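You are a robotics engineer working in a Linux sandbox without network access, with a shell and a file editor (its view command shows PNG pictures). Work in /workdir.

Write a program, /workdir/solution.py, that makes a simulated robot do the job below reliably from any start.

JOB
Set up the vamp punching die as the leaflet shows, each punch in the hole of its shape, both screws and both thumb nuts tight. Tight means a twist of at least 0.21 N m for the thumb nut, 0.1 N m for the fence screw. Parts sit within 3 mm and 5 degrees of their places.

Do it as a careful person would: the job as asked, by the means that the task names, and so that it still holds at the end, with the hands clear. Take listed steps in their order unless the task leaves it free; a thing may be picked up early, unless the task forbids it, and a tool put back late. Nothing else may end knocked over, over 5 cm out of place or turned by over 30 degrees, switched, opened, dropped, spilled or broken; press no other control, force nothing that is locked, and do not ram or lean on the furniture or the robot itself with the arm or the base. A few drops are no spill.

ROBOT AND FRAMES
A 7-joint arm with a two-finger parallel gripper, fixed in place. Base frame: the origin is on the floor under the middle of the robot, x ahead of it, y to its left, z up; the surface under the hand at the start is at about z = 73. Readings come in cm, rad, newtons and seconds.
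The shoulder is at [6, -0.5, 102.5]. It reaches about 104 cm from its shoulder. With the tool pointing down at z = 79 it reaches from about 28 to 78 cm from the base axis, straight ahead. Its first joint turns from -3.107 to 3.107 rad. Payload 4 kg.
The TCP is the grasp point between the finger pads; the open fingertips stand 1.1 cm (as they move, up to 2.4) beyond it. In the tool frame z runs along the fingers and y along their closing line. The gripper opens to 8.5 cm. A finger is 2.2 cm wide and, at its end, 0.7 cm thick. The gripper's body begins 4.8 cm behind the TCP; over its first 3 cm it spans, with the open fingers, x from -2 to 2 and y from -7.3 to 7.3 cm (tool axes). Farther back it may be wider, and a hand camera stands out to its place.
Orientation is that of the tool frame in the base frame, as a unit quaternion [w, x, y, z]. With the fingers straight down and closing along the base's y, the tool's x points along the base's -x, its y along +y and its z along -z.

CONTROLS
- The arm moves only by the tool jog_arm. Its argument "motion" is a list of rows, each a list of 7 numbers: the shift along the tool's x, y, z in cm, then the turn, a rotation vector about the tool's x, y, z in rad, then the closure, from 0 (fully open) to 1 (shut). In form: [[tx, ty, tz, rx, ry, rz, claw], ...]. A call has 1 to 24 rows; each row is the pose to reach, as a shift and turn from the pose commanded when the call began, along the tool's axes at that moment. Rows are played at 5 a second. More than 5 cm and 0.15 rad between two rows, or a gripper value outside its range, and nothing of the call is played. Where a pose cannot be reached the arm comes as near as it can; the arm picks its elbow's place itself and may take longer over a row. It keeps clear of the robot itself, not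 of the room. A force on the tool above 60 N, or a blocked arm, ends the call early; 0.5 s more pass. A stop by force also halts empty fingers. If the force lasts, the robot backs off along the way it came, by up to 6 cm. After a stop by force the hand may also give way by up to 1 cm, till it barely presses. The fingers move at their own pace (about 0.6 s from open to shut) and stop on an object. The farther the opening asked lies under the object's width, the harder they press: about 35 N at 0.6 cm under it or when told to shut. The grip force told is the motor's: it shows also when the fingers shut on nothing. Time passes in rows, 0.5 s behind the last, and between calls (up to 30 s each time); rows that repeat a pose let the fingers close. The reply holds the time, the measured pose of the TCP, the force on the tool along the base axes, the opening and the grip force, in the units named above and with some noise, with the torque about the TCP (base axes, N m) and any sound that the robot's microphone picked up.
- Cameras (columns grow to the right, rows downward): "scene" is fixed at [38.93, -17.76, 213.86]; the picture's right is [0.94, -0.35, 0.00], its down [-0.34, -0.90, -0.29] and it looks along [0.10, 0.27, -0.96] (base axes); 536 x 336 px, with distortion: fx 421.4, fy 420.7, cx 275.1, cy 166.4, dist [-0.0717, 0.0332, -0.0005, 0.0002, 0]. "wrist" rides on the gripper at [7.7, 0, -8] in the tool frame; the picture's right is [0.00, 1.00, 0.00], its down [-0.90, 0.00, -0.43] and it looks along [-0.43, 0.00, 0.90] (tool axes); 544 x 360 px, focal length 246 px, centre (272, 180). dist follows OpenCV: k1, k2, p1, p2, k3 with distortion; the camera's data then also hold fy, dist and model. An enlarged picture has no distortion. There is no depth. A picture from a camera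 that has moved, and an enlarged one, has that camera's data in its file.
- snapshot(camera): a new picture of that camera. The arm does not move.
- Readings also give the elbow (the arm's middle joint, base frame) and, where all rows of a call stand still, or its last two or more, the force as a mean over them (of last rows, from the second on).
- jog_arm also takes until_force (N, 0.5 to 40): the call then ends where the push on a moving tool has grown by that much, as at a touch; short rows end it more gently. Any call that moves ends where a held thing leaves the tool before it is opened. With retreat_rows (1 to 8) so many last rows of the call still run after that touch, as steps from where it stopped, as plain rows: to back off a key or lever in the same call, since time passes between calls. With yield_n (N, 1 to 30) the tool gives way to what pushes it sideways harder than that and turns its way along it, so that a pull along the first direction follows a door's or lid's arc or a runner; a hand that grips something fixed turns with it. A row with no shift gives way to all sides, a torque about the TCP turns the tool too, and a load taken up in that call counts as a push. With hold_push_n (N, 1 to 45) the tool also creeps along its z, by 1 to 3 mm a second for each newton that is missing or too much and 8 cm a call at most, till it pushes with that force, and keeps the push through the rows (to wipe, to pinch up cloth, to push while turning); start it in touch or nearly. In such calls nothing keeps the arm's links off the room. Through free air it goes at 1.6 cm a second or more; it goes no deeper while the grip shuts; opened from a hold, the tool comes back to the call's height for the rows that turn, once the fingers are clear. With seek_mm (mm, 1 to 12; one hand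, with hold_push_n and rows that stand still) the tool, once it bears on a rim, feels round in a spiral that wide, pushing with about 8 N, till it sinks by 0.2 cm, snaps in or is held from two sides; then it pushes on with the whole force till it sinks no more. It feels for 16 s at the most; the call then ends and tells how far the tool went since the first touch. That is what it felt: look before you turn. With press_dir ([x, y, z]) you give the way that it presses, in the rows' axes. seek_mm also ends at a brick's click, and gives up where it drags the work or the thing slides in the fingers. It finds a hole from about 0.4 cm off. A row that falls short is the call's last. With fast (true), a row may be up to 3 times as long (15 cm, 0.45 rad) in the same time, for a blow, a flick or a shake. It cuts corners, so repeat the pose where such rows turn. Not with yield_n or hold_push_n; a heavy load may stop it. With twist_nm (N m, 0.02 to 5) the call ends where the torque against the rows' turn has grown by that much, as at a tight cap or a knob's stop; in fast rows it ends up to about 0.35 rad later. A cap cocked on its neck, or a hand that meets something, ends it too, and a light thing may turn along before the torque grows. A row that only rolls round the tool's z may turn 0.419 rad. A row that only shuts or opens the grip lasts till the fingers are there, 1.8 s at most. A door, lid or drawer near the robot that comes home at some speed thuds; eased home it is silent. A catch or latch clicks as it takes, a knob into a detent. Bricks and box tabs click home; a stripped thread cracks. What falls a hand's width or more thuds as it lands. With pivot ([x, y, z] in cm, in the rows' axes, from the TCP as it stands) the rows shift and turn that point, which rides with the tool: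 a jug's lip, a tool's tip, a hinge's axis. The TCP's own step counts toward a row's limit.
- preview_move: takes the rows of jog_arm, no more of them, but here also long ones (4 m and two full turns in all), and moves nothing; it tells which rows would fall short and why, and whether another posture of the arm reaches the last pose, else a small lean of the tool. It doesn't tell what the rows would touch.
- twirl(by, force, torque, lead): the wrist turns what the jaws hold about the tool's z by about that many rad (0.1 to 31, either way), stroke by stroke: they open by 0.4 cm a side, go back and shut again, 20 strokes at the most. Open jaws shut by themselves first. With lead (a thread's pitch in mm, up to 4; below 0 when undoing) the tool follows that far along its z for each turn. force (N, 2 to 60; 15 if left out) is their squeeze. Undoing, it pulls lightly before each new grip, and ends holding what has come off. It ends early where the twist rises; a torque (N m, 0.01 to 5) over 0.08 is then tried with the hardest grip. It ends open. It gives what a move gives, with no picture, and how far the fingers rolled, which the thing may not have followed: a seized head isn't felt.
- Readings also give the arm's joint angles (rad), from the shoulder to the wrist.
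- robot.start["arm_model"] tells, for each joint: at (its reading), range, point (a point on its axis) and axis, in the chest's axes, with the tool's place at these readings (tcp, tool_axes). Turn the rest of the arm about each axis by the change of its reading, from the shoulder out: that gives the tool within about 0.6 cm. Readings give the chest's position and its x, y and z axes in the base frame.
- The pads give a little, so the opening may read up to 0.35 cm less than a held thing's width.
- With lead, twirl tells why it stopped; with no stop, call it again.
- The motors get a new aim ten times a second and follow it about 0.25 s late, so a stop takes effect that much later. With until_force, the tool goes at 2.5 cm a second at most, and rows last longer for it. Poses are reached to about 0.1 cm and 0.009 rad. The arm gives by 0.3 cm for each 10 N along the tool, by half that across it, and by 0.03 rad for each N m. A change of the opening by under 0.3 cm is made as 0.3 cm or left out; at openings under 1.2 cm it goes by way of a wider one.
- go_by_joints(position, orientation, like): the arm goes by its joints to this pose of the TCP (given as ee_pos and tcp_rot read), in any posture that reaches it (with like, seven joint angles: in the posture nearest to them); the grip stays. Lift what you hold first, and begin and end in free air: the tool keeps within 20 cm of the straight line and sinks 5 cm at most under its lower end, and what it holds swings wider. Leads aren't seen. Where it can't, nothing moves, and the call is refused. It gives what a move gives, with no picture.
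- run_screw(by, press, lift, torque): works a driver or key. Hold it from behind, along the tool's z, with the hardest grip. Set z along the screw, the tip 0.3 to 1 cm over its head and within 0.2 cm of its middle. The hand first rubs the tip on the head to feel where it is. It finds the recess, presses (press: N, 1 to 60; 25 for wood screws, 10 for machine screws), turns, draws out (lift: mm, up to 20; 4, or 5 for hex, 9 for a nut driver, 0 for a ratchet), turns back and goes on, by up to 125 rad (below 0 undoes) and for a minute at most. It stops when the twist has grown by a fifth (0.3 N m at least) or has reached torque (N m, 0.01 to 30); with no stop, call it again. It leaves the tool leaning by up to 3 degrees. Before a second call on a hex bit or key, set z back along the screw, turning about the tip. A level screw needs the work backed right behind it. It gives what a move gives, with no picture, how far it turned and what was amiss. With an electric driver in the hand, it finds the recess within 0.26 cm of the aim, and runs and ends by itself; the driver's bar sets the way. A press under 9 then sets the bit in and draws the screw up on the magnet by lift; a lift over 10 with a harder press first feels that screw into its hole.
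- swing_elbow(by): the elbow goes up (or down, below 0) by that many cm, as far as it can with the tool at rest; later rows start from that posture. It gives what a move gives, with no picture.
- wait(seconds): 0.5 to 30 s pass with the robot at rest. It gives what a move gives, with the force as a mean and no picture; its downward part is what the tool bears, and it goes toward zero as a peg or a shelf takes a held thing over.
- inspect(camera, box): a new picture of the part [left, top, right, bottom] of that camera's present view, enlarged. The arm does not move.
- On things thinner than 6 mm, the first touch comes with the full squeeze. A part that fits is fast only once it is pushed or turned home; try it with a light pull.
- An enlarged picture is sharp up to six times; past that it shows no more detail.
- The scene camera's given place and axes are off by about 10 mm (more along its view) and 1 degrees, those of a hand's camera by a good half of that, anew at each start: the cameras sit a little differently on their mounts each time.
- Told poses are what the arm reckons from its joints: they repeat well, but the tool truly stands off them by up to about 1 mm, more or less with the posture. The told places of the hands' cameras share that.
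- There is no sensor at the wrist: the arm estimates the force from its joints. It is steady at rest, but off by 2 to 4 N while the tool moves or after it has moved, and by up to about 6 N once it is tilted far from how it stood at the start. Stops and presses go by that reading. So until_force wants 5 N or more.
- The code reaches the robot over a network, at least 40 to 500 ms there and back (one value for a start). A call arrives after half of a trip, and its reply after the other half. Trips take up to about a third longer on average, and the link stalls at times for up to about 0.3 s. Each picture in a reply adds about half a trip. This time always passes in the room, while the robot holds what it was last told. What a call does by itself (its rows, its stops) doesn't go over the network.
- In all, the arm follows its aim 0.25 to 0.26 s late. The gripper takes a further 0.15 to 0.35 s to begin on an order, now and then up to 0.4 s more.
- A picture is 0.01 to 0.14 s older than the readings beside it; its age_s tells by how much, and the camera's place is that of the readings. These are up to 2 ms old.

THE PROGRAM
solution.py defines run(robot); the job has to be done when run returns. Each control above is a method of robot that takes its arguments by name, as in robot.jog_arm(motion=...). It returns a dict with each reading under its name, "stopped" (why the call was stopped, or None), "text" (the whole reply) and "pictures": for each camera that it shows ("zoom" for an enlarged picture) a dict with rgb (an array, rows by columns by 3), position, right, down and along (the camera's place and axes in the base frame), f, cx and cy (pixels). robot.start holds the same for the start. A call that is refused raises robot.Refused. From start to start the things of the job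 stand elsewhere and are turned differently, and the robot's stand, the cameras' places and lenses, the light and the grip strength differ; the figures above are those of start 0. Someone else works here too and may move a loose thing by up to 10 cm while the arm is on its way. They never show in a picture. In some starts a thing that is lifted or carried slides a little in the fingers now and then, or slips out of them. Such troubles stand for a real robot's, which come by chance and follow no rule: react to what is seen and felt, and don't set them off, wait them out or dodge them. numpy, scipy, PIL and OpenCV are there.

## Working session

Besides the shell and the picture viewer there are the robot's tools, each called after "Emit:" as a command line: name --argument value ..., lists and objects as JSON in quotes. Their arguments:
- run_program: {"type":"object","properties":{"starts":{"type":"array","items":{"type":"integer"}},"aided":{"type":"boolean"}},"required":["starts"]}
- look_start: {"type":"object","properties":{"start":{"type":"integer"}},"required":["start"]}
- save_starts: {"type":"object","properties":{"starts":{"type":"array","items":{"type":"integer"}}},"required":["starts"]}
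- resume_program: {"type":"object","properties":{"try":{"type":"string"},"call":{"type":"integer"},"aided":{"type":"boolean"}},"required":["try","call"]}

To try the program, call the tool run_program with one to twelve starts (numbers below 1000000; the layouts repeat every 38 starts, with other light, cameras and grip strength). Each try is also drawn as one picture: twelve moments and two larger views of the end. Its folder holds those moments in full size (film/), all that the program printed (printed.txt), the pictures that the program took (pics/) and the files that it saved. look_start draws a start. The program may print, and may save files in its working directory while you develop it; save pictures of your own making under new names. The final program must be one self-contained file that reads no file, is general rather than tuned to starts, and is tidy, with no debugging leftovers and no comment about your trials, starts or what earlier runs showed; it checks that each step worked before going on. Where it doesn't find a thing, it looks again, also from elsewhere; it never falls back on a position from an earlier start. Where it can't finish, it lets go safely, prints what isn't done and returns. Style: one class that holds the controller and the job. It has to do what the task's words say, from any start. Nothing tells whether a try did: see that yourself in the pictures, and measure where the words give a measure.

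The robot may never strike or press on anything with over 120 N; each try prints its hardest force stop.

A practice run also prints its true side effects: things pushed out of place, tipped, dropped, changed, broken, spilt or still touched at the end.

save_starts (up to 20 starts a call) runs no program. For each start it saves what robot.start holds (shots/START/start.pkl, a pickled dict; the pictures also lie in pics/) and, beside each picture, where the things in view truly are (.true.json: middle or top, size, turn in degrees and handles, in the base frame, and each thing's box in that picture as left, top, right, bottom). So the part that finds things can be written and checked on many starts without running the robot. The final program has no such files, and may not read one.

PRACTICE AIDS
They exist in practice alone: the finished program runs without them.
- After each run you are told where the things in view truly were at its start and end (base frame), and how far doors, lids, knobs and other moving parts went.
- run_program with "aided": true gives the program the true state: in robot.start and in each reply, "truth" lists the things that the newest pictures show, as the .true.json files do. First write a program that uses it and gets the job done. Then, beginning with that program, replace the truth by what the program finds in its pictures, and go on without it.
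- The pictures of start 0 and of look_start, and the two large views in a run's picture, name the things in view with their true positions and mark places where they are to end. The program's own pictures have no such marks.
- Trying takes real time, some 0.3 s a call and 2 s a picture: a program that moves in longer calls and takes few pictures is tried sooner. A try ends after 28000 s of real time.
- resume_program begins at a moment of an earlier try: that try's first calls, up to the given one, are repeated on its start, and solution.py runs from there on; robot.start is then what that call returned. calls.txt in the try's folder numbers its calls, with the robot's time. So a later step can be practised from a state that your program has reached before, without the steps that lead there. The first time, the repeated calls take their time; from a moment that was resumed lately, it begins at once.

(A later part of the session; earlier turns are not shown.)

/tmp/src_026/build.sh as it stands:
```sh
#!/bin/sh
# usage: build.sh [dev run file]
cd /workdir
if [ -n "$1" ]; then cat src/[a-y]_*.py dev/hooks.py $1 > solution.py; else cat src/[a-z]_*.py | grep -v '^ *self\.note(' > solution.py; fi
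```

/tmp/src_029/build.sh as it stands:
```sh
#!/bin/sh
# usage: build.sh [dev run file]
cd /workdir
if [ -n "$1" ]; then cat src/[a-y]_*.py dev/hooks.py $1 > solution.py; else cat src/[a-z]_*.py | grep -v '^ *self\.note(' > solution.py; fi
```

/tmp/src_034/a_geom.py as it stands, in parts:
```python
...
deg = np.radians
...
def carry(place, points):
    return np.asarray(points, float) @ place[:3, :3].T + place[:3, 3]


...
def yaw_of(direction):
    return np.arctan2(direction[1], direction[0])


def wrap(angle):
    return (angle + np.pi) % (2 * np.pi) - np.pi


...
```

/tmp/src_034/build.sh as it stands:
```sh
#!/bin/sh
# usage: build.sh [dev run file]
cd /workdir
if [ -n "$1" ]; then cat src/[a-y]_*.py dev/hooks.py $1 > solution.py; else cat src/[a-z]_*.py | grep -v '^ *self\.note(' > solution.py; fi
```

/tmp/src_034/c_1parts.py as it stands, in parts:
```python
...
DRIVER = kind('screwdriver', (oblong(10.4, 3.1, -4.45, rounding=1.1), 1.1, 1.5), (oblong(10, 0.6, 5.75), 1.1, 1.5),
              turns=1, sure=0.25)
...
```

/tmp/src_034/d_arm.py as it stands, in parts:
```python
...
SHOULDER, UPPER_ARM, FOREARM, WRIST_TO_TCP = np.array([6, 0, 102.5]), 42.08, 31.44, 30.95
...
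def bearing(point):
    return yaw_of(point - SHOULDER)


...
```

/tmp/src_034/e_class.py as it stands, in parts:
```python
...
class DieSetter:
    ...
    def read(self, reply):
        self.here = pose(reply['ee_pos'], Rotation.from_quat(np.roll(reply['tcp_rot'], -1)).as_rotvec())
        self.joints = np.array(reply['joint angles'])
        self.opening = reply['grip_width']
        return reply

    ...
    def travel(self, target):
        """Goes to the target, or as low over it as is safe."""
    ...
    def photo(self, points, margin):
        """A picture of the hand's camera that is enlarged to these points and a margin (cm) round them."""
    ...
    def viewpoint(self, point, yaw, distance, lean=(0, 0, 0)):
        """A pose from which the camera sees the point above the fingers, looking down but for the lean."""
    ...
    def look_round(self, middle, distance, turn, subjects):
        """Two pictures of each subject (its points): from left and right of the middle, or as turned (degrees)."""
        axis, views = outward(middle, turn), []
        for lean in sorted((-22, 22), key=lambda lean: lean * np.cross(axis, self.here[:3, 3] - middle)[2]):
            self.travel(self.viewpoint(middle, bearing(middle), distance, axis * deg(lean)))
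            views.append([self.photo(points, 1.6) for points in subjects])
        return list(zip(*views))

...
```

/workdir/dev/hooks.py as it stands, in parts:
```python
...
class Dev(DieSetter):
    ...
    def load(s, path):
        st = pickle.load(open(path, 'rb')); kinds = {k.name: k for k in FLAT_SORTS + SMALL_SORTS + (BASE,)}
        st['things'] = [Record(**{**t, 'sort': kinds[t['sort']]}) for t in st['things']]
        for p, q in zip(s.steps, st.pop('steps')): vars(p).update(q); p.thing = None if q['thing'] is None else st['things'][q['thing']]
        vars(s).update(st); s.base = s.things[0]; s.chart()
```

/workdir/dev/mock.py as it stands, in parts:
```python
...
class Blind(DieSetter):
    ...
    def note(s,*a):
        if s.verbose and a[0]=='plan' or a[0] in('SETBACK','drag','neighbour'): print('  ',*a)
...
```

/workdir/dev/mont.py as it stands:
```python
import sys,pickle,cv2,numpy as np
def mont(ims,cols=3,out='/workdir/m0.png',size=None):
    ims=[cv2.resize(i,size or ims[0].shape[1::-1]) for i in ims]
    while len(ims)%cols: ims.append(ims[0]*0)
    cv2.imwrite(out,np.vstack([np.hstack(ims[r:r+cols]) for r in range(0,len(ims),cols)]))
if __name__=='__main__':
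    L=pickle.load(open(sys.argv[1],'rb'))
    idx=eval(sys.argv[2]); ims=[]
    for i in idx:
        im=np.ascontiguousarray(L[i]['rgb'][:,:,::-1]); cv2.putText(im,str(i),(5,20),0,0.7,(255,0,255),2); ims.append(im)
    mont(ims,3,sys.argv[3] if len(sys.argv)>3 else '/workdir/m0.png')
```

```bash
cd /workdir; cat dev/frames.py; cat dev/all.py; sed -n 1,40p dev/vlib.py; python3 - <<'E'
import json,glob
print([t['name'] for t in json.load(open('/workdir/shots/0/pics/000_scene.true.json'))['things']])
E
cat src/a_geom.py
```

```text
import json,glob,numpy as np
def things(i):
    th={}
    for f in glob.glob(f'/workdir/shots/{i}/pics/*.true.json'):
        for t in json.load(open(f))['things']: th[(t['name'],tuple(t['centre']))]=t
    return list(th.values())
def dieframe(i):
    g=[t for t in things(i%38) if t['name']=='guide plate'][0]; a=np.radians(g['yaw'])
    U=np.array([[np.cos(a),-np.sin(a),0],[np.sin(a),np.cos(a),0],[0,0,1]])
    return np.array([*g['centre'][:2],73.9])+U@[25.0,0.4,0],U
import glob
for f in sorted(glob.glob('/workdir/src/[a-y]_*.py'))+['/workdir/dev/vlib.py']: exec(compile(open(f).read(),f,'exec'))
import sys,pickle,time,glob
sys.path.insert(0,'/workdir/dev')
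from frames import dieframe,things
from mont import mont
import numpy as np
np.set_printoptions(precision=3,suppress=True,linewidth=170)
def draw(view,items,scale=1,crop=None):
    im=cv2.resize(np.ascontiguousarray(view.rgb[:,:,::-1]),None,fx=scale,fy=scale,interpolation=cv2.INTER_CUBIC)
    for body,place,bl,*c in items:
        _,px,n,_=contour(changed(view,blockers=bl),body,place)
        for p in px: cv2.circle(im,tuple(int(x) for x in np.round(((p+0.5)*scale-0.5)*16)),12,c[0] if c else (255,0,255),-1,cv2.LINE_AA,4)
    return im
def fit_dims(make,sight,x0,spread,reaches,verbose=False):
    """sight: list of (view, key, place(x), blockers); make(x,key)->shape. joint GN over x (dims and poses)."""
    x=np.array(x0,float); spread=np.array(spread,float); ims=[tones(s[0]) for s in sight]
    for reach in reaches:
        rows=[]; sup=[]; cache={}
        def mk(k,key):
            if (k,key) not in cache:
                y=x.copy()
                if k>=0: y[k]+=1e-5
                cache[k,key]=make(y,key)
            return cache[k,key]
        for im,(v,key,place,bl,idx) in zip(ims,sight):
            b=mk(-1,key); T=place(x); pts,px,n,_=contour(changed(v,blockers=bl),b,T)
            if len(pts)<4: sup.append(0); continue
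            look={tuple(p):i for i,p in enumerate(b.points)}; ii=np.array([look[tuple(p)] for p in pts])
            span=max(2,reach*v.f/norm(carry(T,b.middle))); off,cl=nearest_edges(im,px,n,span)
            J=np.zeros((len(pts),len(x)))
            for k in idx:
                y=x.copy(); y[k]+=1e-5; bb=mk(k,key) if k<make.n else b
                if len(bb.points)!=len(b.points): bb=b
                J[:,k]=((project(v,carry(place(y),bb.points[ii]))-px)*n).sum(1)/1e-5*spread[k]
            rows.append((J,off,cl,np.full(len(pts),span))); sup.append((cl*np.exp(-(off/span)**2)).mean())
        J,off,cl,span=(np.concatenate(c) for c in zip(*rows)); st=np.zeros(len(x))
        for _ in range(4):
            w=cl/span**2/(1+(3*(off-J@st)/span)**2)
            st=np.linalg.solve(J.T*w@J+np.eye(len(x)),J.T*w@off-(x-x0)/spread)
        x=x+st*spread
    return x,np.array(sup)
['nylon pad', 'brass fence', 'guide plate', 'strike plate', 'round punch', 'round punch', 'diamond punch', 'diamond punch', 'slot punch', 'slot punch', 'large punch', 'rubber spring', 'bronze bush', 'rubber spring', 'bronze bush', 'thumb nut']
"""Sets up the vamp punching die as its leaflet shows.

Lengths are in cm, angles in rad, poses are 4x4 matrices. The die's frame has its origin on the
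board under the middle of the base, x along the base, y away from the fence and z up.
"""
import re
from contextlib import suppress
from functools import lru_cache
from itertools import islice, product
from types import SimpleNamespace as Record

import cv2
import numpy as np
from numpy.linalg import inv, norm
from scipy import ndimage
from scipy.spatial.transform import Rotation

X, Y, Z = np.eye(3)
deg = np.radians


def changed(record, **fields):
    return Record(**{**vars(record), **fields})


# ---------------------------------------------------------------- poses

def pose(shift=(0, 0, 0), turn=(0, 0, 0)):
    """The pose with this position and rotation vector."""
    result = np.eye(4)
    result[:3, :3] = cv2.Rodrigues(np.array(turn, float))[0]
    result[:3, 3] = shift
    return result


def nudged(place, shift=(0, 0, 0), turn=(0, 0, 0)):
    """The pose turned about its own origin and shifted, both along the outer axes."""
    result = pose(turn=turn) @ place
    result[:3, 3] = place[:3, 3] + shift
    return result


def carry(place, points):
    return np.asarray(points, float) @ place[:3, :3].T + place[:3, 3]


def turn_of(place):
    return Rotation.from_matrix(place[:3, :3]).as_rotvec()


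def unit(vector):
    return vector / np.maximum(norm(vector, axis=-1, keepdims=True), 1e-9)


def angle_between(a, b):
    return np.arctan2(norm(np.cross(a, b)), a @ b)


def turn_onto(a, b):
    """The shortest turn that takes direction a to direction b."""
    return unit(np.cross(a, b)) * angle_between(a, b)


def yaw_of(direction):
    return np.arctan2(direction[1], direction[0])


def wrap(angle):
    return (angle + np.pi) % (2 * np.pi) - np.pi


def circle_of(count):
    return np.arange(count) * 2 * np.pi / count


# ---------------------------------------------------------------- shapes

def disc(diameter, x=0, y=0, corners=24):
    angles = circle_of(corners)
    return np.c_[np.cos(angles), np.sin(angles)] * diameter / 2 + (x, y)


def oblong(length, width, x=0, y=0, rounding=0):
    corners = np.array([(1, 1), (-1, 1), (-1, -1), (1, -1)]) * (length / 2 - rounding, width / 2 - rounding)
    if rounding:
        angles = (np.arange(4)[:, None] + np.linspace(0, 1, 4)).ravel() * np.pi / 2
        corners = np.repeat(corners, 4, axis=0) + rounding * np.c_[np.cos(angles), np.sin(angles)]
    return corners + (x, y)


def diamond(side, x=0, y=0):
    return disc(side * 2 ** 0.5, x, y, corners=4)


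def shape(*prisms, spacing=0.2, colour=None, painted=1):
    """A body of convex prisms (outline, bottom, top, holes...): its edge samples and bounding planes.

    A sample holds its point, the edge's direction and the normals of the two faces that meet there.
    So many prisms as are painted, from the first on, have the colour.
    """
    samples, hulls, corners, ends = [], [], [], []

    def add_edge(start, end, face_a, face_b):
        count = max(1, round(norm(end - start) / spacing))
        for share in (np.arange(count) + 0.5) / count:
            samples.append([start + share * (end - start), unit(end - start), face_a, face_b])

    for outline, bottom, top, *holes in prisms:
        ring = np.c_[outline, np.zeros(len(outline))]
        following = np.roll(ring, -1, axis=0)
        sides = unit(np.cross(following - ring, Z))
        for i, side in enumerate(sides):
            add_edge(ring[i] + bottom * Z, ring[i] + top * Z, sides[i - 1], side)
        for height, face in ((bottom, -Z), (top, Z)):
            for start, end, side in zip(ring, following, sides):
                add_edge(start + height * Z, end + height * Z, side, face)
            for hole in holes:
                for start, end in zip(hole, np.roll(hole, -1, axis=0)):
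                    add_edge(np.r_[start, height], np.r_[end, height], face, face)
        hulls.append(np.r_[np.c_[sides, -(sides * ring).sum(1)], [[0, 0, 1, -top], [0, 0, -1, bottom]]])
        corners.append(np.r_[ring + bottom * Z, ring + top * Z])
        ends.append(len(samples))
    points, along, face_a, face_b = np.array(samples).transpose(1, 0, 2)
    bend = (face_a * face_b).sum(1)
    low, high = points.min(0), points.max(0)
    return Record(points=points, along=along, face_a=face_a, face_b=face_b, sharp=(bend < 0.5) | (bend > 0.9999),
                  colour=colour, painted=np.arange(len(points)) < ends[:painted][-1], hulls=hulls, corners=corners,
                  middle=(low + high) / 2, radius=norm(high - low) / 2, top=high[2])


def hidden(points, eye, body):
    """Which points the body hides from the eye, all in the body's frame."""
    result = np.zeros(len(points), bool)
    for planes in body.hulls:
        start = points @ planes[:, :3].T + planes[:, 3] + 0.02
        slope = (eye - points) @ planes[:, :3].T
        crossing = -start / np.where(abs(slope) < 1e-9, 1e-9, slope)
        enter = np.where(slope < 0, crossing, 0).max(1).clip(0)
        result |= enter < np.where(slope >= 0, crossing, 1).min(1)
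    return result


def facing_edges(body, eye):
    """The numbers of the body's edge samples that the eye (in its frame) sees, and which are on its outline."""
    sight = eye - body.points
    a, b = (sight * body.face_a).sum(1) > 0, (sight * body.face_b).sum(1) > 0
    seen = np.flatnonzero((a ^ b) | (body.sharp & a))
    if len(body.hulls) > 1:
        seen = seen[~hidden(body.points[seen], eye, body)]
    return seen, (a ^ b)[seen]
```

```bash
cd /workdir && cat src/b_vision.py
```

```text
# ---------------------------------------------------------------- pictures

def project(view, points):
    """The pixels of points that are given in the camera's frame."""
    return points[..., :2] / np.maximum(points[..., 2:], 0.1) * view.f + view.centre


def sample(image, pixels):
    rows = pixels.reshape(len(pixels), -1, 2).astype(np.float32)
    values = cv2.remap(image, rows, None, cv2.INTER_LINEAR, borderMode=cv2.BORDER_REPLICATE)
    return values.reshape(pixels.shape[:-1] + image.shape[2:])


def tones(view):
    """The picture on a logarithmic scale, where an edge is as strong in the shade as in the light."""
    return cv2.GaussianBlur(np.log(view.rgb + np.float32(30)), (0, 0), 0.8)


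def contour(view, body, place):
    """The body's visible edge samples: points (its frame), pixels, outward normals, and which bound its colour.

    The body's place and those of the view's blockers (body, place) are given in the camera's frame.
    """
    seen, outline = facing_edges(body, inv(place)[:3, 3])
    points = carry(place, body.points[seen])
    pixels = project(view, points)
    along, outward = (project(view, points + 0.01 * way[seen] @ place[:3, :3].T) - pixels
                      for way in (body.along, body.face_a + body.face_b))
    normals = unit(along) @ [[0, 1], [-1, 0]]
    normals[(normals * outward).sum(1) < 0] *= -1
    keep = (pixels > 4).all(1) & (pixels < np.array(view.rgb.shape[1::-1]) - 5).all(1)
    keep &= norm(along, axis=1) * points[:, 2] / view.f > 0.002
    sight = unit(carry(place, body.middle))
    for blocker, spot in view.blockers:
        middle = carry(spot, blocker.middle)
        if norm(middle - (middle @ sight) * sight) < blocker.radius + body.radius:
            back = inv(spot)
            keep[keep] = ~hidden(carry(back, points[keep]), back[:3, 3], blocker)
    return body.points[seen][keep], pixels[keep], normals[keep], (outline & body.painted[seen])[keep]


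def nearest_edges(image, pixels, normals, reach):
    """How far along each normal the likeliest edge lies, and how clear it is (0 to 1)."""
    steps = np.arange(-np.ceil(reach) - 2, np.ceil(reach) + 3)
    lines = pixels[:, None] + steps[:, None] * normals[:, None]
    aside = normals[:, None] @ [[0, 1], [-1, 0]]
    left, middle, right = (sample(image, lines + k * aside) for k in (-1, 0, 1))
    band = (left + middle + right) / 3
    across = norm(band[:, 2:] - band[:, :-2], axis=2)
    lengthwise = norm(right - left, axis=2)[:, 1:-1]
    clear = (across - lengthwise).clip(0)
    clear = (clear / (across + 0.12))[:, 1:-1]
    before, here, after = across[:, :-2], across[:, 1:-1], across[:, 2:]
    steps = steps[2:-2]
    clear = clear * ((here >= before) & (here > after))
    best = np.arange(len(pixels)), (clear * np.exp(-(steps / reach) ** 2)).argmax(1)
    fraction = (after - before)[best] / np.maximum(2 * (2 * here - before - after)[best], 1e-6)
    return steps[best[1]] + fraction.clip(-0.5, 0.5), clear[best]


def align(sightings, spread, reaches):
    """Finds the figures that bring bodies onto their edges in pictures.

    A sighting is (view, body, place), where place(figures) is the body's pose in the camera's frame.
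    The figures are expected within spread of zero; reaches are the search ranges (cm) of the rounds.
    Returns the figures and, for each sighting, how well its visible samples lie on edges and their number.
    """
    spread = np.array(spread, float)
    figures = np.zeros(len(spread))
    images = [tones(view) for view, *_ in sightings]
    for reach in (*reaches, 0):
        matches, support = [], []
        for image, (view, body, place) in zip(images, sightings):
            spot = place(figures)
            points, pixels, normals, _ = contour(view, body, spot)
            if len(points) < 4:
                support.append((0, 0))
                continue
            scale = view.f / norm(carry(spot, body.middle))
            span = max(2.0, max(reach, 0.04) * scale)
            offsets, clear = nearest_edges(image, pixels, normals, span)
            support.append(((clear * np.exp(-(offsets / span) ** 2)).mean(), len(points)))
            slopes = [((project(view, carry(place(figures + step), points)) - pixels) * normals).sum(1) / 1e-3
                      for step in np.diag(spread * 1e-3)] if reach else []
            matches.append((np.transpose(slopes), offsets, clear, np.full(len(points), span)))
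        if not reach or not matches:
            break
        slopes, offsets, clear, span = (np.concatenate(column) for column in zip(*matches))
        step = np.zeros(len(spread))
        for _ in range(4):
            weights = clear / span ** 2 / (1 + (3 * (offsets - slopes @ step) / span) ** 2)
            step = np.linalg.solve(slopes.T * weights @ slopes + np.eye(len(spread)),
                                   slopes.T * weights @ offsets - figures / spread)
        figures = figures + step * spread
    return figures, np.reshape(support, (-1, 2)).T


def edge_field(image, blur):
    """Thin edges as their doubled direction times their clearness, spread over blur pixels."""
    gx, gy = (cv2.Sobel(image, cv2.CV_32F, *order, scale=0.25) for order in ((1, 0), (0, 1)))
    cos, sin, power = ((a * b).sum(2) for a, b in ((gx - gy, gx + gy), (2 * gx, gy), (np.hypot(gx, gy),) * 2))
    strength = np.sqrt(power)
    angle = np.arctan2(sin, cos) / 2
    grid = np.dstack(np.meshgrid(*map(np.arange, image.shape[1::-1])))
    step = np.dstack([np.cos(angle), np.sin(angle)])
    ridge = (strength >= sample(strength, grid + step)) & (strength > sample(strength, grid - step))
    field = np.dstack([cos, sin]) * (ridge / (power + 0.15 ** 2))[..., None]
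    return cv2.GaussianBlur(field.astype(np.float32), (0, 0), blur) * blur * 2.5


def doubled(normals):
    return np.c_[normals[:, 0] ** 2 - normals[:, 1] ** 2, 2 * normals[:, 0] * normals[:, 1]]


def grid_of(step, *reaches):
    """Shifts a step apart, up to the given reach along each axis."""
    return np.array(list(product(*[step * np.arange(-round(r / step), round(r / step) + 1) for r in reaches])))


def colour_field(view, colour, blur):
    """Which way this colour fades in the picture, spread over blur pixels; 1 where it ends at once."""
    image = cv2.GaussianBlur(np.float32(tint(view, colour)), (0, 0), blur)
    return np.dstack([cv2.Sobel(image, cv2.CV_32F, *order, scale=-0.31 * blur) for order in ((1, 0), (0, 1))])


def slide(views, body, places, shifts, blur):
    """Rates how well the body lies on edges at each of the places, moved by each of that place's shifts."""
    total, count = np.zeros(np.shape(shifts)[:2]), np.zeros((len(places), 1))
    for view in views:
        back = inv(view.eye)
        width = max(1, blur * view.scale)
        field = edge_field(tones(view), width)
        if body.colour:
            field = np.dstack([field, colour_field(view, body.colour, width)])
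        for i, place in enumerate(places):
            points, _, normals, bounding = contour(view, body, back @ place)
            if len(points):
                pattern = np.c_[doubled(normals), normals * bounding[:, None] / max(bounding.mean(), 0.3)]
                moved = carry(back @ place, points) + (shifts[i] @ back[:3, :3].T)[:, None]
                total[i] += (sample(field, project(view, moved)) * pattern[:, :field.shape[2]]).sum((1, 2))
                count[i] += len(points)
    return total / (count + 10)


def standing_out(views, body, place):
    """How much more of its colour the views show just inside the body's outline than just outside (up to 1)."""
    steps, offsets = [], np.array([[-0.2], [-0.1], [0.15], [0.3]])
    for view in views:
        _, pixels, normals, bounding = contour(view, body, inv(view.eye) @ place)
        if bounding.any():
            lines = pixels[bounding, None] + view.scale * offsets * normals[bounding, None]
            steps.extend(sample(tint(view, body.colour), lines) @ [0.5, 0.5, -0.5, -0.5])
    return np.sum(steps) / (len(steps) + 10)


def best_pose(views, body, places, shifts, blur, costs=0):
    scores = slide(views, body, places, [shifts] * len(places), blur) - costs
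    place, shift = np.unravel_index(scores.argmax(), scores.shape)
    return nudged(places[place], shifts[shift])


def plan_view(view, image, plane, size, cell):
    """The image as it falls on a plane, in cells from the plane's origin on."""
    onto = (inv(view.eye) @ plane)[:3, [0, 1, 3]] * (cell, cell, 1)
    lens = np.array([[view.f, 0, view.centre[0]], [0, view.f, view.centre[1]], [0, 0, 1]])
    return cv2.warpPerspective(image, lens @ onto, size, flags=cv2.INTER_LINEAR | cv2.WARP_INVERSE_MAP)


def amid(views, bodies):
    """The views, with these bodies (body, place) as blockers too."""
    return [changed(view, blockers=view.blockers + [(body, inv(view.eye) @ place) for body, place in bodies])
            for view in views]


def open_pixels(view, colour=None):
    """1 where no blocker is in the picture, or none of this colour."""
    mask = np.ones(view.rgb.shape[:2], np.float32)
    for body, place in view.blockers:
        for corners in body.corners if colour in (None, body.colour) else []:
            cv2.fillConvexPoly(mask, cv2.convexHull(project(view, carry(place, corners)).astype(np.int32)), 0)
    return mask


def plan_edges(views, plane, extent, cell):
    """The edges that the views agree on in a plane."""
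    size = tuple(2 * int(length / cell) for length in extent)
    field, cover = np.zeros((size[1], size[0], 2), np.float32), np.zeros(size[::-1], np.float32)
    for view in views:
        image, valid = (plan_view(view, layer, plane, size, cell / 2) for layer in (tones(view), open_pixels(view)))
        valid = cv2.erode(valid, np.ones((7, 7))) > 0.99
        field += edge_field(image, 1.6) * valid[..., None]
        cover += valid
    field = cv2.resize(field / (cover + 0.3)[..., None], None, fx=0.5, fy=0.5, interpolation=cv2.INTER_AREA)
    return Record(field=field, plane=plane @ pose((cell / 4, cell / 4, 0)), cell=cell)


def outline_matches(edges, sort):
    """Places of a flat thing whose top face lies in the plane of these edges, the likeliest first."""
    body, height = sort.body, sort.grip[1]
    rim = (abs(body.points[:, 2] - height) < 1e-6) & (body.face_b[:, 2] > 0.5)
    points, normals = body.points[rim] / edges.cell, np.cross(body.along[rim], Z)
    half = int(norm(points[:, :2], axis=1).max()) + 2
    field = np.pad(edges.field, ((half, half), (half, half), (0, 0)))
    best, best_angle = np.zeros((2, *edges.field.shape[:2]))
    for angle in np.arange(0, np.pi * (2 if sort.turns == 1 else 1), 1.5 / half):
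        turn = pose(turn=Z * angle)
        x, y = np.round(carry(turn, points)[:, :2] + half).astype(int).T
        pattern = np.zeros((2 * half + 1, 2 * half + 1, 2), np.float32)
        np.add.at(pattern, (y, x), doubled(carry(turn, normals)) / len(points))
        score = cv2.matchTemplate(field, pattern, cv2.TM_CCORR)
        best_angle[score > best] = angle
        best = np.maximum(best, score)
    peaks = np.argwhere(best == ndimage.maximum_filter(best, 7))
    return [edges.plane @ pose((x * edges.cell, y * edges.cell, -height), Z * (best_angle[y, x] + half_turn))
            for y, x in peaks[np.argsort(-best[tuple(peaks.T)])[:60]]
            for half_turn in ((0, np.pi) if sort.turns == 1 else (0,))]


def refine(views, body, place, spread, reaches):
    """Moves the body onto its edges, by about spread (shift, turn about its middle) along the outer axes.

    Returns how well the views bear it out (its support, 0 to 1) and its place.
    """
    centred = place @ pose(body.middle)

    def moved(figures):
        return nudged(centred, figures[:3], figures[3:]) @ pose(-body.middle)

    sightings = [(view, body, lambda figures, back=inv(view.eye): back @ moved(figures)) for view in views]
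    figures, (support, count) = align(sightings, np.maximum(spread, 1e-4), reaches)
    support = support @ count / max(count.sum() + 10, 0.25 * len(body.points))
    if body.colour:
        support = 0.8 * support + 0.55 * standing_out(views, body, moved(figures))
    return support, moved(figures)


def best_of(fits):
    return max(fits, key=lambda fit: fit[0])


def cut_out(view, point, radius):
    """The part of a view round this point, or None if the point is not in it."""
    seen = carry(inv(view.eye), point)
    middle, size = project(view, seen), np.array(view.rgb.shape[1::-1])
    border = 0.8 * view.f / seen[2]
    if seen[2] < 8 or (middle < border).any() or (middle > size - border).any():
        return None
    half = radius * view.f / seen[2] + 8
    left, top = (middle - half).clip(0).astype(int)
    right, bottom = (middle + half).astype(int)
    return changed(view, rgb=view.rgb[top:bottom, left:right], centre=view.centre - (left, top))


def cut_outs(views, point, radius):
    return [part for part in (cut_out(view, point, radius) for view in views) if part]


HUES = {'red': (8, 20, 0.08, 0.4), 'bronze': (48, 16, 0.2, 0.45), 'gold': (78, 16, 0.28, 0.68),
        'green': (150, 24, 0.13, 0.35), 'blue': (217, 28, 0.1, 0.33)}


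def tint(view, colour):
    """How much each pixel looks like this colour, from 0 to 1.

    Black, which is bluish, is told by being paler and darker than what is round it; grey by being paler or glinting.
    """
    def usual(layer, size):
        step = max(1, round(view.scale * size / 9))
        return cv2.resize(ndimage.median_filter(layer[step // 2::step, step // 2::step], 9), layer.shape[::-1])

    red, green, blue = cv2.split(tones(changed(view, rgb=np.minimum(view.rgb * view.balance, 255))))
    purity, hue = cv2.cartToPolar(red - green, green - blue + 0.07 * (colour == 'black'))
    if colour == 'black':
        paler, darker = 1.6 - purity / (0.6 * usual(purity, 7.2) + 0.01), (usual(green, 7.2) - green) / 0.3
        return paler.clip(0, 1) * (darker + 0.7).clip(0.25, 1)
    if colour == 'grey':
        around, patch = usual(purity, 3.2), np.ones([max(3, round(0.35 * view.scale) | 1)] * 2)
        glint = cv2.morphologyEx(green, cv2.MORPH_CLOSE, patch) - cv2.morphologyEx(green, cv2.MORPH_OPEN, patch)
        paler = ((around - purity) / (0.5 * around + 0.06)).clip(0, 1)
        return ((0.2 - purity) / 0.12).clip(0, 1) * (paler + 5 * glint - 0.3).clip(0, 1) * open_pixels(view, colour)
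    middle, width, weak, strong = HUES[colour]
    return np.exp(-(wrap(hue - deg(middle)) / deg(width)) ** 4) * ((purity - weak) / (strong - weak)).clip(0, 1)


def spots(views, plane, extent, heights, colour, size, cell=0.2):
    """Points above a plane where the views agree on a spot of this colour and size, the clearest first."""
    cells = tuple(int(length / cell) for length in extent)
    total, cover = np.zeros((2, len(heights), cells[1], cells[0]), np.float32)
    for view in views:
        free = cv2.erode(open_pixels(view), np.ones((5, 5)))
        layers = np.dstack([cv2.GaussianBlur(tint(view, colour) * free, (0, 0), 1.2), free])
        for i, height in enumerate(heights):
            flat = plan_view(view, layers, plane @ pose(Z * height), cells, cell)
            total[i] += flat[..., 0]
            cover[i] += flat[..., 1]
    mean = total / np.maximum(cover, 2.5)
    mean = np.array([cv2.GaussianBlur(layer, (0, 0), 0.25 * size / cell) - cv2.GaussianBlur(layer, (0, 0), size / cell)
                     for layer in mean ** 1.5])
    peaks = np.argwhere((mean == ndimage.maximum_filter(mean, (3, 5, 5))) & (mean > 0.015))
    peaks = peaks[np.argsort(-mean[tuple(peaks.T)])]
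    return carry(plane, np.c_[peaks[:, 2] * cell, peaks[:, 1] * cell, heights[peaks[:, 0]]])
```

```bash
cd /workdir && export OPENBLAS_NUM_THREADS=1 && sed -n 41,100p dev/vlib.py | cut -c1-200; cat > /tmp/t.py <<'E'
exec(open('/workdir/dev/all.py').read())
for f in sorted(glob.glob('/workdir/runs/0[23][3469]_start*/state_s1.pkl')):
    st=pickle.load(open(f,'rb')); B=st['board']
    d=[t for t in st['things'] if t['sort']=='screwdriver']
    print(f.split('/')[3], 'r%.0f az%.0f rel%.0f'%(norm((B[:3,3]-SHOULDER)[:2]),np.degrees(bearing(B[:3,3])),np.degrees(wrap(yaw_of(B[:,1])-bearing(B[:3,3])))), *['%.1f %.1f h%.0f %s r%.0f'%(*(inv(B)@t['place'])[:2,3],np.degrees(yaw_of((inv(B)@t['place'])[:,0])),'' if t['trusted'] else '?',norm((t['place'][:3,3]-SHOULDER)[:2])) for t in d],end=' | ')
E
python3 /tmp/t.py
```

```text
def loadv(run,n):
    v=Record(**pickle.load(open(f'/workdir/runs/{run}/v{n:03d}.pkl','rb')))
    if not hasattr(v,'scale'):
        ray=v.eye[:3,:3]@np.r_[(np.array([272,180])-v.centre)/v.f,1]; v.scale=v.f/((75-v.eye[2,3])/ray[2])
    return v
def show(run,ns,out='/workdir/m0.png',cols=3,size=None):
    ims=[]
    for n in ns:
        im=np.ascontiguousarray(loadv(run,n).rgb[:,:,::-1]); cv2.putText(im,str(n),(5,20),0,0.7,(255,0,255),2); ims.append(im)
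    mont(ims,cols,out,size)
STARTS=(0,2,4,9,10,11,13,14,16,19)
def loads(st,r='019'):
    run=f'{r}_start{st}'; S=pickle.load(open(f'/workdir/runs/{run}/survey.pkl','rb')); return S,[loadv(run,n) for n in S['views']]
def ortho(V,frame,corner,extent,z,cell,grid=5):
    size=tuple(int(e/cell) for e in extent); acc=np.zeros((size[1],size[0],3),np.float32); cov=np.zeros(size[::-1],np.float32)
    for v in V:
        pl=frame@pose((*corner,z)); m=plan_view(v,open_pixels(v),pl,size,cell); acc+=plan_view(v,v.rgb.astype(np.float32),pl,size,cell)*m[...,None]; cov+=m
    im=np.ascontiguousarray((acc/np.maximum(cov,1e-3)[...,None]).astype(np.uint8)[::-1,:,::-1])
    if grid:
        for u in np.arange(np.ceil(corner[0]/grid)*grid,corner[0]+extent[0],grid):
            for w in np.arange(np.ceil(corner[1]/grid)*grid,corner[1]+extent[1],grid):
                p=(int(round((u-corner[0])/cell)),size[1]-1-int(round((w-corner[1])/cell))); cv2.drawMarker(im,p,(255,0,255),cv2.MARKER_CROSS,7)
    return im
def strip(V,k,T,r=2.6,n=3,size=200,over=True):
    ims=[]
    for v in cut_outs(V,carry(T,k.body.middle),r)[:n]:
        sc=size/max(v.rgb.shape[:2]); im=draw(v,[(k.body,inv(v.eye)@T,v.blockers)] if over else [],sc)
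        c=np.zeros((size,size,3),np.uint8); c[:im.shape[0],:im.shape[1]]=im[:size,:size]; ims.append(c)
    return ims+[np.zeros((size,size,3),np.uint8)]*(n-len(ims))
def offline(S,quiet=False):
    s=DieSetter.__new__(DieSetter); s.board=s.frame=S['frame']; s.steps=[]; s.correction=S['correction']; s.told_mount=S['told_mount']
    s.things=[Record(sort=BASE,place=s.frame,seated=True,trusted=True)]; s.notes=[]; s.backdrop=STAND,s.frame@pose((3,22,-.9))@pose(turn=X*deg(60)); s.seat=s.wanted=None; s.note=(lambda *a: s.notes.ap
def describe(s,t):
    D=inv(s.frame)@t.place; return '%s%s[%.1f,%.1f,%.2f t%.0f]'%(t.sort.name[:5],'?'*(not t.trusted),*D[:3,3],np.degrees(np.arccos(np.clip(D[2,2],-1,1))))
def state(run,name=None):
    fs=sorted(glob.glob(f'/workdir/runs/{run}/state_s*.pkl')); st=pickle.load(open(f'/workdir/runs/{run}/state_{name}.pkl' if name else fs[0],'rb'))
    kinds={k.name:k for k in FLAT_SORTS+SMALL_SORTS+(BASE,)}; st['things']=[Record(**{**t,'sort':kinds[t['sort']]}) for t in st['things']]
    s=DieSetter.__new__(DieSetter); steps=st.pop('steps',None); vars(s).update(st); s.note=print; s.held=None; s.base=s.things[0]
    if 'frame' in st: s.board=st['frame']
    s.frame=s.base.place; s.where=lambda T,b=False: wh(s,T)
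    s.steps=[Record(sort=k,seat=p,thing=None,tries=0,heights=[],firm=False,tight=False) for k,p in LEAFLET_STEPS]
    for p,q in zip(s.steps,steps or []): vars(p).update(q); p.thing=None if q['thing'] is None else s.things[q['thing']]
    return s
def bright(im,g=0.6): return np.ascontiguousarray((255*(im/255)**g).astype(np.uint8))
def lab(im,t): cv2.putText(im,str(t),(5,20),0,0.6,(255,0,255),2); return im
def wh(s,T):
    D=inv(s.frame)@T; return '[%.2f %.2f %.2f t%.0f h%.1f]'%(*D[:3,3],np.degrees(np.arccos(np.clip(D[2,2],-1,1))),np.degrees(np.arctan2(D[1,0],D[0,0])))
KINDS=lambda: {k.name:k for k in FLAT_SORTS+SMALL_SORTS}
def hands(name=None):
    H=[Record(**h) for f in 'ab' for h in pickle.load(open(f'/workdir/dev/hand_{f}.pkl','rb'))]
    H=[h for h in H if name is None or h.name.startswith(name)]
    for h in H: h.view=changed(loadv(h.run,h.n),eye=h.mount); h.sort=KINDS()[h.name]; h.tag=h.run[9:]+'/%d'%h.n
    return H
def tile(v,items,T,k,size=300,g=0.75,r=None):
    c=project(v,carry(inv(v.eye)@T,k.body.middle)); half=(r or k.body.radius+0.5)*v.f/carry(inv(v.eye)@T,k.body.middle)[2]
    sc=size/2/half; M=np.array([[sc,0,size/2-sc*c[0]],[0,sc,size/2-sc*c[1]]])
    w=changed(v,rgb=bright(cv2.warpAffine(v.rgb,M,(size,size),flags=cv2.INTER_CUBIC),g),f=v.f*sc,centre=(v.centre-c)*sc+size/2)
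    return draw(w,[(b,inv(v.eye)@P_,v.blockers,*col) for b,P_,*col in items])
_loadv=loadv
@lru_cache(None)
023_start1 r58 az30 rel15 -24.6 -18.0 h0  r39 | 023_start10 r61 az45 rel0 -24.6 -17.9 h0  r49 | 023_start12 r61 az40 rel5 -24.7 -18.0 h0  r47 | 023_start14 r58 az30 rel15 -24.6 -18.0 h0  r39 | 023_start15 r48 az-24 rel24 -24.8 -18.0 h0  r27 | 023_start17 r48 az-24 rel24 -24.6 -18.0 h-0  r26 | 023_start18 r51 az50 rel-5 -24.7 -18.0 h-0  r44 | 023_start4 r55 az23 rel22 -24.7 -18.0 h-0  r33 | 023_start5 r56 az45 rel0 -24.6 -18.0 h0  r45 | 023_start6 r52 az34 rel11 -24.7 -18.0 h0  r36 | 023_start8 r50 az-29 rel29 -24.7 -18.0 h-0  r26 | 023_start9 r51 az39 rel6 -24.6 -18.0 h0  r38 | 026_start1 r58 az30 rel15 -24.7 -18.0 h0  r39 | 026_start12 r61 az40 rel5 -24.7 -18.0 h0  r47 | 026_start15 r48 az-24 rel24 -24.7 -18.0 h0  r27 | 026_start20 r58 az30 rel15 -24.6 -18.0 h0  r39 | 026_start21 r46 az-18 rel18 -24.8 -18.0 h0  r28 | 026_start22 r53 az28 rel17 -24.7 -18.0 h0  r34 | 026_start23 r46 az-18 rel18 -24.7 -17.9 h0  r28 | 026_start24 r53 az28 rel17 -24.7 -18.0 h-0  r34 | 026_start25 r56 az40 rel5 -24.6 -17.9 h2  r43 | 026_start26 r50 az-29 rel29 -24.7 -18.1 h0  r26 | 026_start27 r61 az40 rel5 -24.6 -18.0 h0  r47 | 026_start28 r57 az35 rel11 -24.6 -17.9 h-0  r40 | 029_start15 r48 az-24 rel24 -24.8 -18.0 h0  r27 | 029_start38 r58 az30 rel15 -24.6 -18.0 h0  r39 | 029_start40 r52 az34 rel11 -24.7 -18.0 h-0  r36 | 029_start41 r61 az45 rel0 -24.6 -17.9 h0  r49 | 029_start42 r55 az23 rel22 -24.7 -18.0 h0  r33 | 029_start45 r53 az28 rel17 -24.7 -17.9 h0  r34 | 029_start47 r51 az39 rel6 -24.7 -18.0 h-0  r38 | 029_start49 r61 az40 rel5 -24.7 -18.0 h0  r47 | 029_start50 r61 az40 rel5 -24.6 -18.0 h0  r47 | 029_start51 r45 az-12 rel12 -24.6 -18.0 h0  r30 | 029_start54 r48 az-24 rel24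 -24.6 -18.0 h-0  r27 | 029_start57 r46 az-18 rel18 -24.7 -18.0 h-0  r28 | 034_start15 r48 az-24 rel24 -24.8 -18.0 h0  r27 | 034_start29 r61 az45 rel0 -24.7 -17.9 h-0  r49 | 034_start30 r58 az30 rel15 -24.6 -18.0 h-0  r39 | 034_start31 r62 az35 rel10 -24.7 -18.0 h0  r45 | 034_start32 r63 az31 rel14 -24.5 -17.9 h0  r44 | 034_start33 r53 az28 rel17 -24.6 -18.0 h0  r34 | 034_start34 r53 az28 rel17 -24.6 -18.0 h0  r34 | 034_start35 r61 az45 rel0 -24.7 -17.9 h0  r49 | 034_start36 r48 az-24 rel24 -24.7 -18.0 h0  r27 | 034_start37 r53 az28 rel17 -24.7 -18.0 h0  r34 | 034_start48 r61 az45 rel0 -24.6 -17.9 h0  r49 | 034_start88 r61 az40 rel5 -24.6 -18.0 h0  r47 | 
```

```bash
cd /workdir && cat > dev/run_y.py <<'E'
import traceback
def run(robot):
    s = Dev(robot); s.load('/workdir/runs/034_start88/state_t257.pkl'); s.goal = s.here
    try:
        d = [t for t in s.things if t.sort is DRIVER][0]
        pts = carry(d.place, DRIVER.bulk.points); tip = carry(d.place, [(9, 0, 1.5), (11, 0, 1.5)])
        for turn in (0, 90):
            s.look_round(carry(d.place, Z * 1.5), 25, turn, [pts, tip])
        s.note([t for t in s.robot.snapshot(camera='wrist')['truth'] if 'driver' in t['name']])
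        for x, ax, lean in ((10, 1, 50), (-9, 1, -50), (0, 0, -55)):
            p = carry(d.place, (x, 0, 1.5))
            try:
                s.travel(s.viewpoint(p, bearing(p), 24, d.place[:3, ax] * deg(lean))); s.photo(pts if x == 0 else p + np.array([[0, 0, 0], [0, 0, .1]]), 1.6 if x > -1 else 3)
            except Exception as e: s.note(e)
    except Exception: s.note(traceback.format_exc())
E
src/build.sh dev/run_y.py; cat src/d_plan.py
```

```text
# ---------------------------------------------------------------- choosing grips

def box_skin(x, y, z, step):
    points = np.array(list(product(*[np.linspace(*span, int(np.ptp(span) / step + 1.99)) for span in (x, y, z)])))
    return points[((points == points.min(0)) | (points == points.max(0))).any(1)]


@lru_cache
def hand_points(width, opening):
    """Points of the fingers, and of the rest of the hand, while it closes from the opening to the width."""
    tip, inner, outer = tip_reach(width), width / 2, opening / 2
    finger = np.r_[box_skin((-1.1, 1.1), (inner, outer + 0.7), (tip - 0.55, tip), 0.37),
                   box_skin((-1.1, 1.1), (inner, outer + 1.3), (tip - 2, tip - 0.55), 0.37),
                   box_skin((-1.1, 1.1), (inner, outer + 1.3), (tip - 3.5, tip - 2.4), 0.6)]
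    rest = np.r_[box_skin((-1.4, 1.4), (inner + 0.5, outer + 3.4), (tip - 5, tip - 3.5), 1.1),
                 box_skin((-2, 2), (inner + 1, min(outer + 4.3, 7.3)), (tip - 6.5, tip - 5), 1.4),
                 box_skin((-2, 2), (0, 6.3 + opening / 8.5), (-8, -4.8), 1.5),
                 box_skin((6.5, 9.7), (0, 1.4), (-11.4, -8.3), 1.6),
                 box_skin((4, 7.4), (0, 4.8), (-16.5, -13.5), 1.7), box_skin((-5.5, -3.1), (0, 2), (-12, -8), 2),
                 [(x, y, z) for x, y in disc(9.2, corners=12)[:7] for z in np.arange(-9.5, -36, -2.5)]]
    return [np.r_[half, half * (1, -1, 1)] for half in (finger, rest)]


def holds(sort):
    """Ways to pinch a part: a frame with y along the closing line, the width, the length of touch along z, a cost."""
    result = []
    for number, (outline, bottom, top, *_) in enumerate(sort.prisms[:2 if sort.body.top > 2 and sort.colour else 1]):
        asides = [0, 2, -2, 4, -4] if not sort.colour else [0, 0.3, -0.3] if sort.turns and not number else [0]
        for angle, aside in product(circle_of(4)[:4 // (sort.turns or 4)], asides):
            frame = pose(turn=Z * angle) @ pose((aside, 0, (bottom + top) / 2))
            result.append((frame, np.ptp(outline @ frame[:2, 1]), top - bottom, number + 0.4 * abs(aside)))
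    if sort.colour:
        result.append((pose(sort.body.middle, X * sort.lying), sort.body.top, 0.5, 2.2))
    return [hold for hold in result if hold[1] < 7]


def grips(sort, gap):
    """The hand's attitudes in a part's frame, each with the offsets that put the pads on the part and their costs."""
    result = []
    offsets = grid_of(0.125, 1.25, 0, 1.25)

    def within_pads(points):
        points = points + offsets[:, None] - 0.75 * Z
        return np.minimum(1.1 - abs(points[..., 0]), -points[..., 2])

    for frame, width, length, cost in holds(sort):
        points = carry(inv(frame), sort.body.points)
        wider = points[abs(points[:, 1]) > width / 2 + 0.12]
        for tilt in circle_of(48) if sort.colour else deg([0, 7.5, -7.5, 15, -15]):
            turn = pose(turn=Y * (np.pi + tilt))
            touch = within_pads(np.outer(np.linspace(-0.45, 0.45, 10) * length, turn[2, :3]))
            firm = (touch / 0.35).clip(0, 1).mean(1) * length / min(length, 1.2)
            costs = cost + 2 * (1 - firm).clip(0) + 0.25 * abs(offsets[:, 0]) + 0.1 * abs(offsets[:, 2] + 0.4)
            costs[(firm < 0.4) | (within_pads(wider @ turn[:3, :3]) > -0.15).any(1)] = np.inf
            result += priced(Record(pose=frame @ turn @ pose(-Z * (tip_reach(width) - 0.75)), offsets=-offsets,
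                                    taken=np.zeros(3), width=width, opening=np.ptp(points[:, 1]) + 2 * gap), costs)
    return result


def priced(grip, costs):
    """A list with the grip at these costs, less the offsets that are ruled out; empty if all are."""
    keep = np.isfinite(costs)
    return [changed(grip, offsets=grip.offsets[keep], costs=costs[keep])] * bool(keep.any())


def axial(options):
    """The grips that hold a part from above and on its axis."""
    return [kept for grip in options if grip.pose[2, 2] < -0.9999
            for kept in priced(grip, np.where(grip.offsets[:, 0] == 0, grip.costs, np.inf))]


def cheapest(options, works=bool):
    """The best of the grips that works, with its best offset alone; None if there is none."""
    for grip in sorted(options, key=lambda option: option.costs.min()):
        best = grip.costs.argmin()
        grip = changed(grip, pose=grip.pose @ pose(grip.offsets[best]), taken=grip.offsets[best],
                       offsets=np.zeros((1, 3)), costs=grip.costs[[best]])
        if works(grip):
            return grip
    return None


def alike(sort, place):
    """The poses in which the part is just where it is at this place."""
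    level = 0 if sort.turns else np.arctan2(place[2, 1], place[2, 0]) * (abs(place[2, 2]) < 0.9999)
    angles = circle_of(sort.turns or 16)
    if not sort.turns and abs(place[2, 2]) < 0.5:
        angles = np.r_[angles, deg([-8, 8, 172, 188])]
    spins = [place @ pose(turn=Z * (level + angle)) for angle in angles]
    return spins + [spin @ pose(Z * sort.body.top, Y * np.pi) for spin in spins if sort.flips]


def likeness(sort, place, wanted):
    """How far (cm, rad) the part at this place is from the wanted one."""
    gap = norm(carry(place, sort.body.middle) - carry(wanted, sort.body.middle))
    angle = min(norm(turn_of(inv(wanted) @ same)) if sort.turns else angle_between(same[:3, 2], wanted[:3, 2])
                for same in alike(sort, place))
    return gap, angle


def way_home(place, seat):
    """Of the fence's holes, the one that is nearest to where it belongs: its pose now and in the seat."""
    return min(((place @ hole, same @ hole) for same in alike(FENCE, seat) for hole in (pose(X * 4.5), pose(X * -4.5))),
               key=lambda ends: norm((ends[0] - ends[1])[:3, 3]))


def surroundings(ground):
    """The map of heights with the margins that the fingers need and like, and those for the hand."""
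    return Record(ground=ground, tight=widened(ground, 0.1), roomy=widened(ground, 0.4), wide=widened(ground, 0.7),
                  near=widened(widened(ground, 1.3), 1.3))


def hand_costs(tool, grip, room, slack=0.0):
    """What it costs to bring the hand down to each of the grip's offsets from this pose; infinite where it can't."""
    tilt, roll = np.arccos(min(1, -tool[2, 2] * 0.999999)), abs(tool[2, 1])
    cost = 0.5 * tilt ** 2 + 6 * roll ** 2 if tilt < deg(64) and roll < 0.4 else np.inf
    if cost < np.inf:
        middle = tool @ pose(-grip.taken)
        cost += strain(middle) + 0.5 * strain(nudged(middle, Z * 7))
    if cost == np.inf:
        return np.full(len(grip.offsets), np.inf)
    shifts = (grip.offsets @ tool[:3, :3].T)[:, None]

    def depth(layer, points):
        points = carry(tool, points)
        points = points[height_at(room.near, points + shifts.mean(0)) > points[:, 2] + shifts[..., 2].min() - 1]
        return sunk(layer, points + shifts) if len(points) else np.full(len(shifts), -1)

    fingertips, rest = hand_points(grip.width, grip.opening)
    blocked = (depth(room.tight, fingertips) > slack - 0.07) | (depth(room.wide, rest) > slack - 0.4)
    return np.where(blocked, np.inf, cost + 2 * (depth(room.roomy, fingertips) + 0.22).clip(0, 0.5))


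def room_below(tool, grip, room, limit):
    """How much farther down from this pose the hand can go, short of the limit."""
    return max((depth for depth in np.arange(0, limit - 0.07, 0.05)
                if hand_costs(nudged(tool, -Z * depth), grip, room)[0] < np.inf), default=0)


def narrowed(options, sort, place, room):
    """The grips with which the part can be taken from this place or put there, with the cost of that added."""
    poses = alike(sort, place)
    return [kept for grip in options for kept in
            priced(grip, grip.costs + np.min([hand_costs(same @ grip.pose, grip, room) for same in poses], axis=0))]


def tool_for(grip, sort, place, room, slack=0.01):
    """The best pose of the tool while this one grip has the part at the place; None if there is none."""
    cost, tool = min(((hand_costs(same @ grip.pose, grip, room, slack)[0], same @ grip.pose)
                      for same in alike(sort, place)), key=lambda option: option[0])
    return tool if cost < np.inf else None


def clearance(ground):
    """A map of how far the bare board reaches round each cell."""
    bare = np.uint8(abs(ground.heights - ground.level) < 0.05)
    return changed(ground, heights=cv2.distanceTransform(bare, cv2.DIST_L2, 5) * CELL)


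def free_spots(ground):
    """Points on the bare board with room round them, in easy reach; the best first."""
    room = clearance(ground).heights[::5, ::5]
    points = np.indices(room.shape).reshape(2, -1).T * 5 * CELL + ground.corner
    room = room.ravel()
    merit = np.where(room > 2.5, room.clip(0, 7) - 0.15 * abs(norm(points - SHOULDER[:2], axis=1) - 56), -np.inf)
    result = []
    while len(result) < 6 and merit.max() > -np.inf:
        result.append(np.r_[points[merit.argmax()], ground.level])
        merit[norm(points - result[-1][:2], axis=1) < 6] = -np.inf
    return result


def resting_places(sort, origin, ground):
    """Stops on free spots for a part that comes from the origin, each with its place, its way to rest and a cost."""
    ways = []
    if sort.colour:
        ways += [(heading, sort.lying, 0.3 * sort.flips) for heading in (0, 180, -25, -155, 25, 155, 90, -90)]
    if sort is not SCREW and sort is not SLOT:
        ways += [(heading, 0, 1.5 * (sort.body.top > 3)) for heading in (0, 90, 45, -45)[:4 if sort.turns else 1]]
    if origin[2, 2] < -0.9 and not sort.flips:
        ways.append((0, np.pi, 0.5))
    stops = []
    for (rank, spot), (heading, tilt, cost) in product(enumerate(free_spots(ground)), ways):
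        place = pose(spot, Z * (bearing(spot) + deg(heading))) @ pose(turn=X * tilt) @ pose(-sort.body.middle)
        points = carry(place, sort.body.points)
        if height_at(ground, points).max() < ground.level + 0.05:
            stops.append(Record(place=nudged(place, Z * (ground.level - points[:, 2].min())), way=(heading, tilt),
                                cost=cost + 0.08 * rank + 0.01 * norm(spot - origin[:3, 3])))
    return sorted(stops, key=lambda stop: stop.cost)


def leading_on(stops, sort, onward, room):
    """The stops from which one of the onward grips can take the part, with the cost of that added; the best first."""
    pairs = ((stop, cheapest(narrowed(onward, sort, stop.place, room))) for stop in stops)
    return sorted((changed(stop, cost=stop.cost + grip.costs[0]) for stop, grip in pairs if grip),
                  key=lambda stop: stop.cost)


def leading_to(stops, sort, options, room):
    """The grips that can put the part down at one of the stops, with the cost of the whole way on."""
    best_stops = {stop.way: stop for stop in reversed(stops)}.values()
    found = [changed(grip, costs=grip.costs + stop.cost)
             for stop in best_stops for grip in narrowed(options, sort, stop.place, room)]
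    return list({grip.pose.tobytes(): grip for grip in sorted(found, key=lambda grip: -grip.costs.min())}.values())


def choose_grip(sort, place, seat, room, gap):
    """A grip on the part, and where to take it with that: to its seat, or to a stop that leads to a better grip.

    Without a seat the part only has to go to a free spot. Returns two None if it cannot be gripped.
    """
    def plans_for(choices, target, cost):
        grip = cheapest(narrowed(choices, sort, target, room),
                        lambda grip: all(tool_for(grip, sort, end, room) is not None for end in (place, target)))
        return [(cost + grip.costs[0], grip, target)] if grip else []

    options = grips(sort, gap)
    picks, onward, plans = narrowed(options, sort, place, room), options, []
    if picks and seat is not None:
        onward = narrowed(axial(options) if sort is NUT else options, sort, seat, room)
        plans = plans_for(axial(picks) if sort is NUT else picks, seat, 0)
    if picks and not (plans and plans[0][0] < 2.5):
        stops = [stop for stop in resting_places(sort, place, room.wide)
                 if np.dot(likeness(sort, place, stop.place), (1, 6)) > 2]
        for _ in range(3):
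            useful = leading_on(stops, sort, onward, room)
            plans += islice((plan for stop in useful for plan in plans_for(picks, stop.place, stop.cost)), 6)
            if plans:
                break
            onward = leading_to(useful, sort, options, room)
    return min(plans, key=lambda plan: plan[0], default=(0, None, None))[1:]


def ways_out(sort, place, room):
    """Shifts over the board that give the fingers room beside a part that is hemmed in; the best first."""
    points, space, solid = carry(place, sort.body.points), clearance(room.ground), widened(room.ground, -0.2)
    touches = np.array(list(product((-0.7, 0, 0.7), (-1, 1), [0])))
    pinches = np.array([carry(place @ frame, touches * (1, width / 2 + 0.6, 0))
                        for frame, width, *_ in holds(sort) if abs((place @ frame)[2, 1]) < 0.4 or not sort.turns])
    options = []
    for shift in grid_of(0.5, 4, 4, 0):
        swept = points + np.outer(np.linspace(0, 1, 8), shift)[:, None]
        if norm(shift) > 0.9 and sunk(solid, swept).max() < max(0.15, sunk(solid, points) + 0.01):
            free, apart = height_at(space, pinches + shift).min(1).max(), height_at(space, points + shift).min()
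            options.append((min(free, 2) + 0.5 * min(apart, 1) - 0.15 * norm(shift), shift))
    return [shift for _, shift in sorted(options, key=lambda option: -option[0])[:12]]


def choose_drag(sort, place, room):
    """The pose of the shut fingers on a part that is hemmed in, and the shift that draws it clear; or two None.

    A round part that lies would roll out from under the fingers, so they set on behind its top.
    """
    upright = abs(place[2, 2]) > 0.7
    if upright and sort.body.top > 2:
        return None, None
    top = np.r_[carry(place, Z * np.mean(sort.grip))[:2], carry(place, sort.body.corners[0])[:, 2].max()]
    behind = 0 if upright or sort.turns else 0.3 * np.ptp(sort.outline[:, 0])
    tips, aside, pinches = hand_points(0, 0)[0], grid_of(0.2, 0.6, 0.6, 0), grips(sort, 0.25)
    for shift in ways_out(sort, place, room):
        options, aim = [], top - behind * (unit(shift) + 0.5 * Z)
        for yaw, lean in product(circle_of(24), deg([0, 12, 25, 38])):
            tool = pose(turn=outward(top, -90) * lean) @ hand(yaw)
            turned = carry(tool, tips)
            tool[:3, 3] = aim - turned[turned[:, 2] < turned[:, 2].min() + 0.05].mean(0)
            fist = Record(width=0, opening=0, offsets=aside @ tool[:3, :3], taken=np.zeros(3))
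            costs = sum(hand_costs(nudged(tool, share * shift), fist, room) for share in (0, 0.5, 1))
            costs = costs + (3 + 20 * behind) * norm(aside, axis=1) + 4 * lean
            options.append((-costs.min(), nudged(tool, aside[costs.argmin()])))
        merit, tool = best_of(options)
        if merit > -np.inf and narrowed(pinches, sort, nudged(place, shift), room):
            return tool, shift
    return None, None
```

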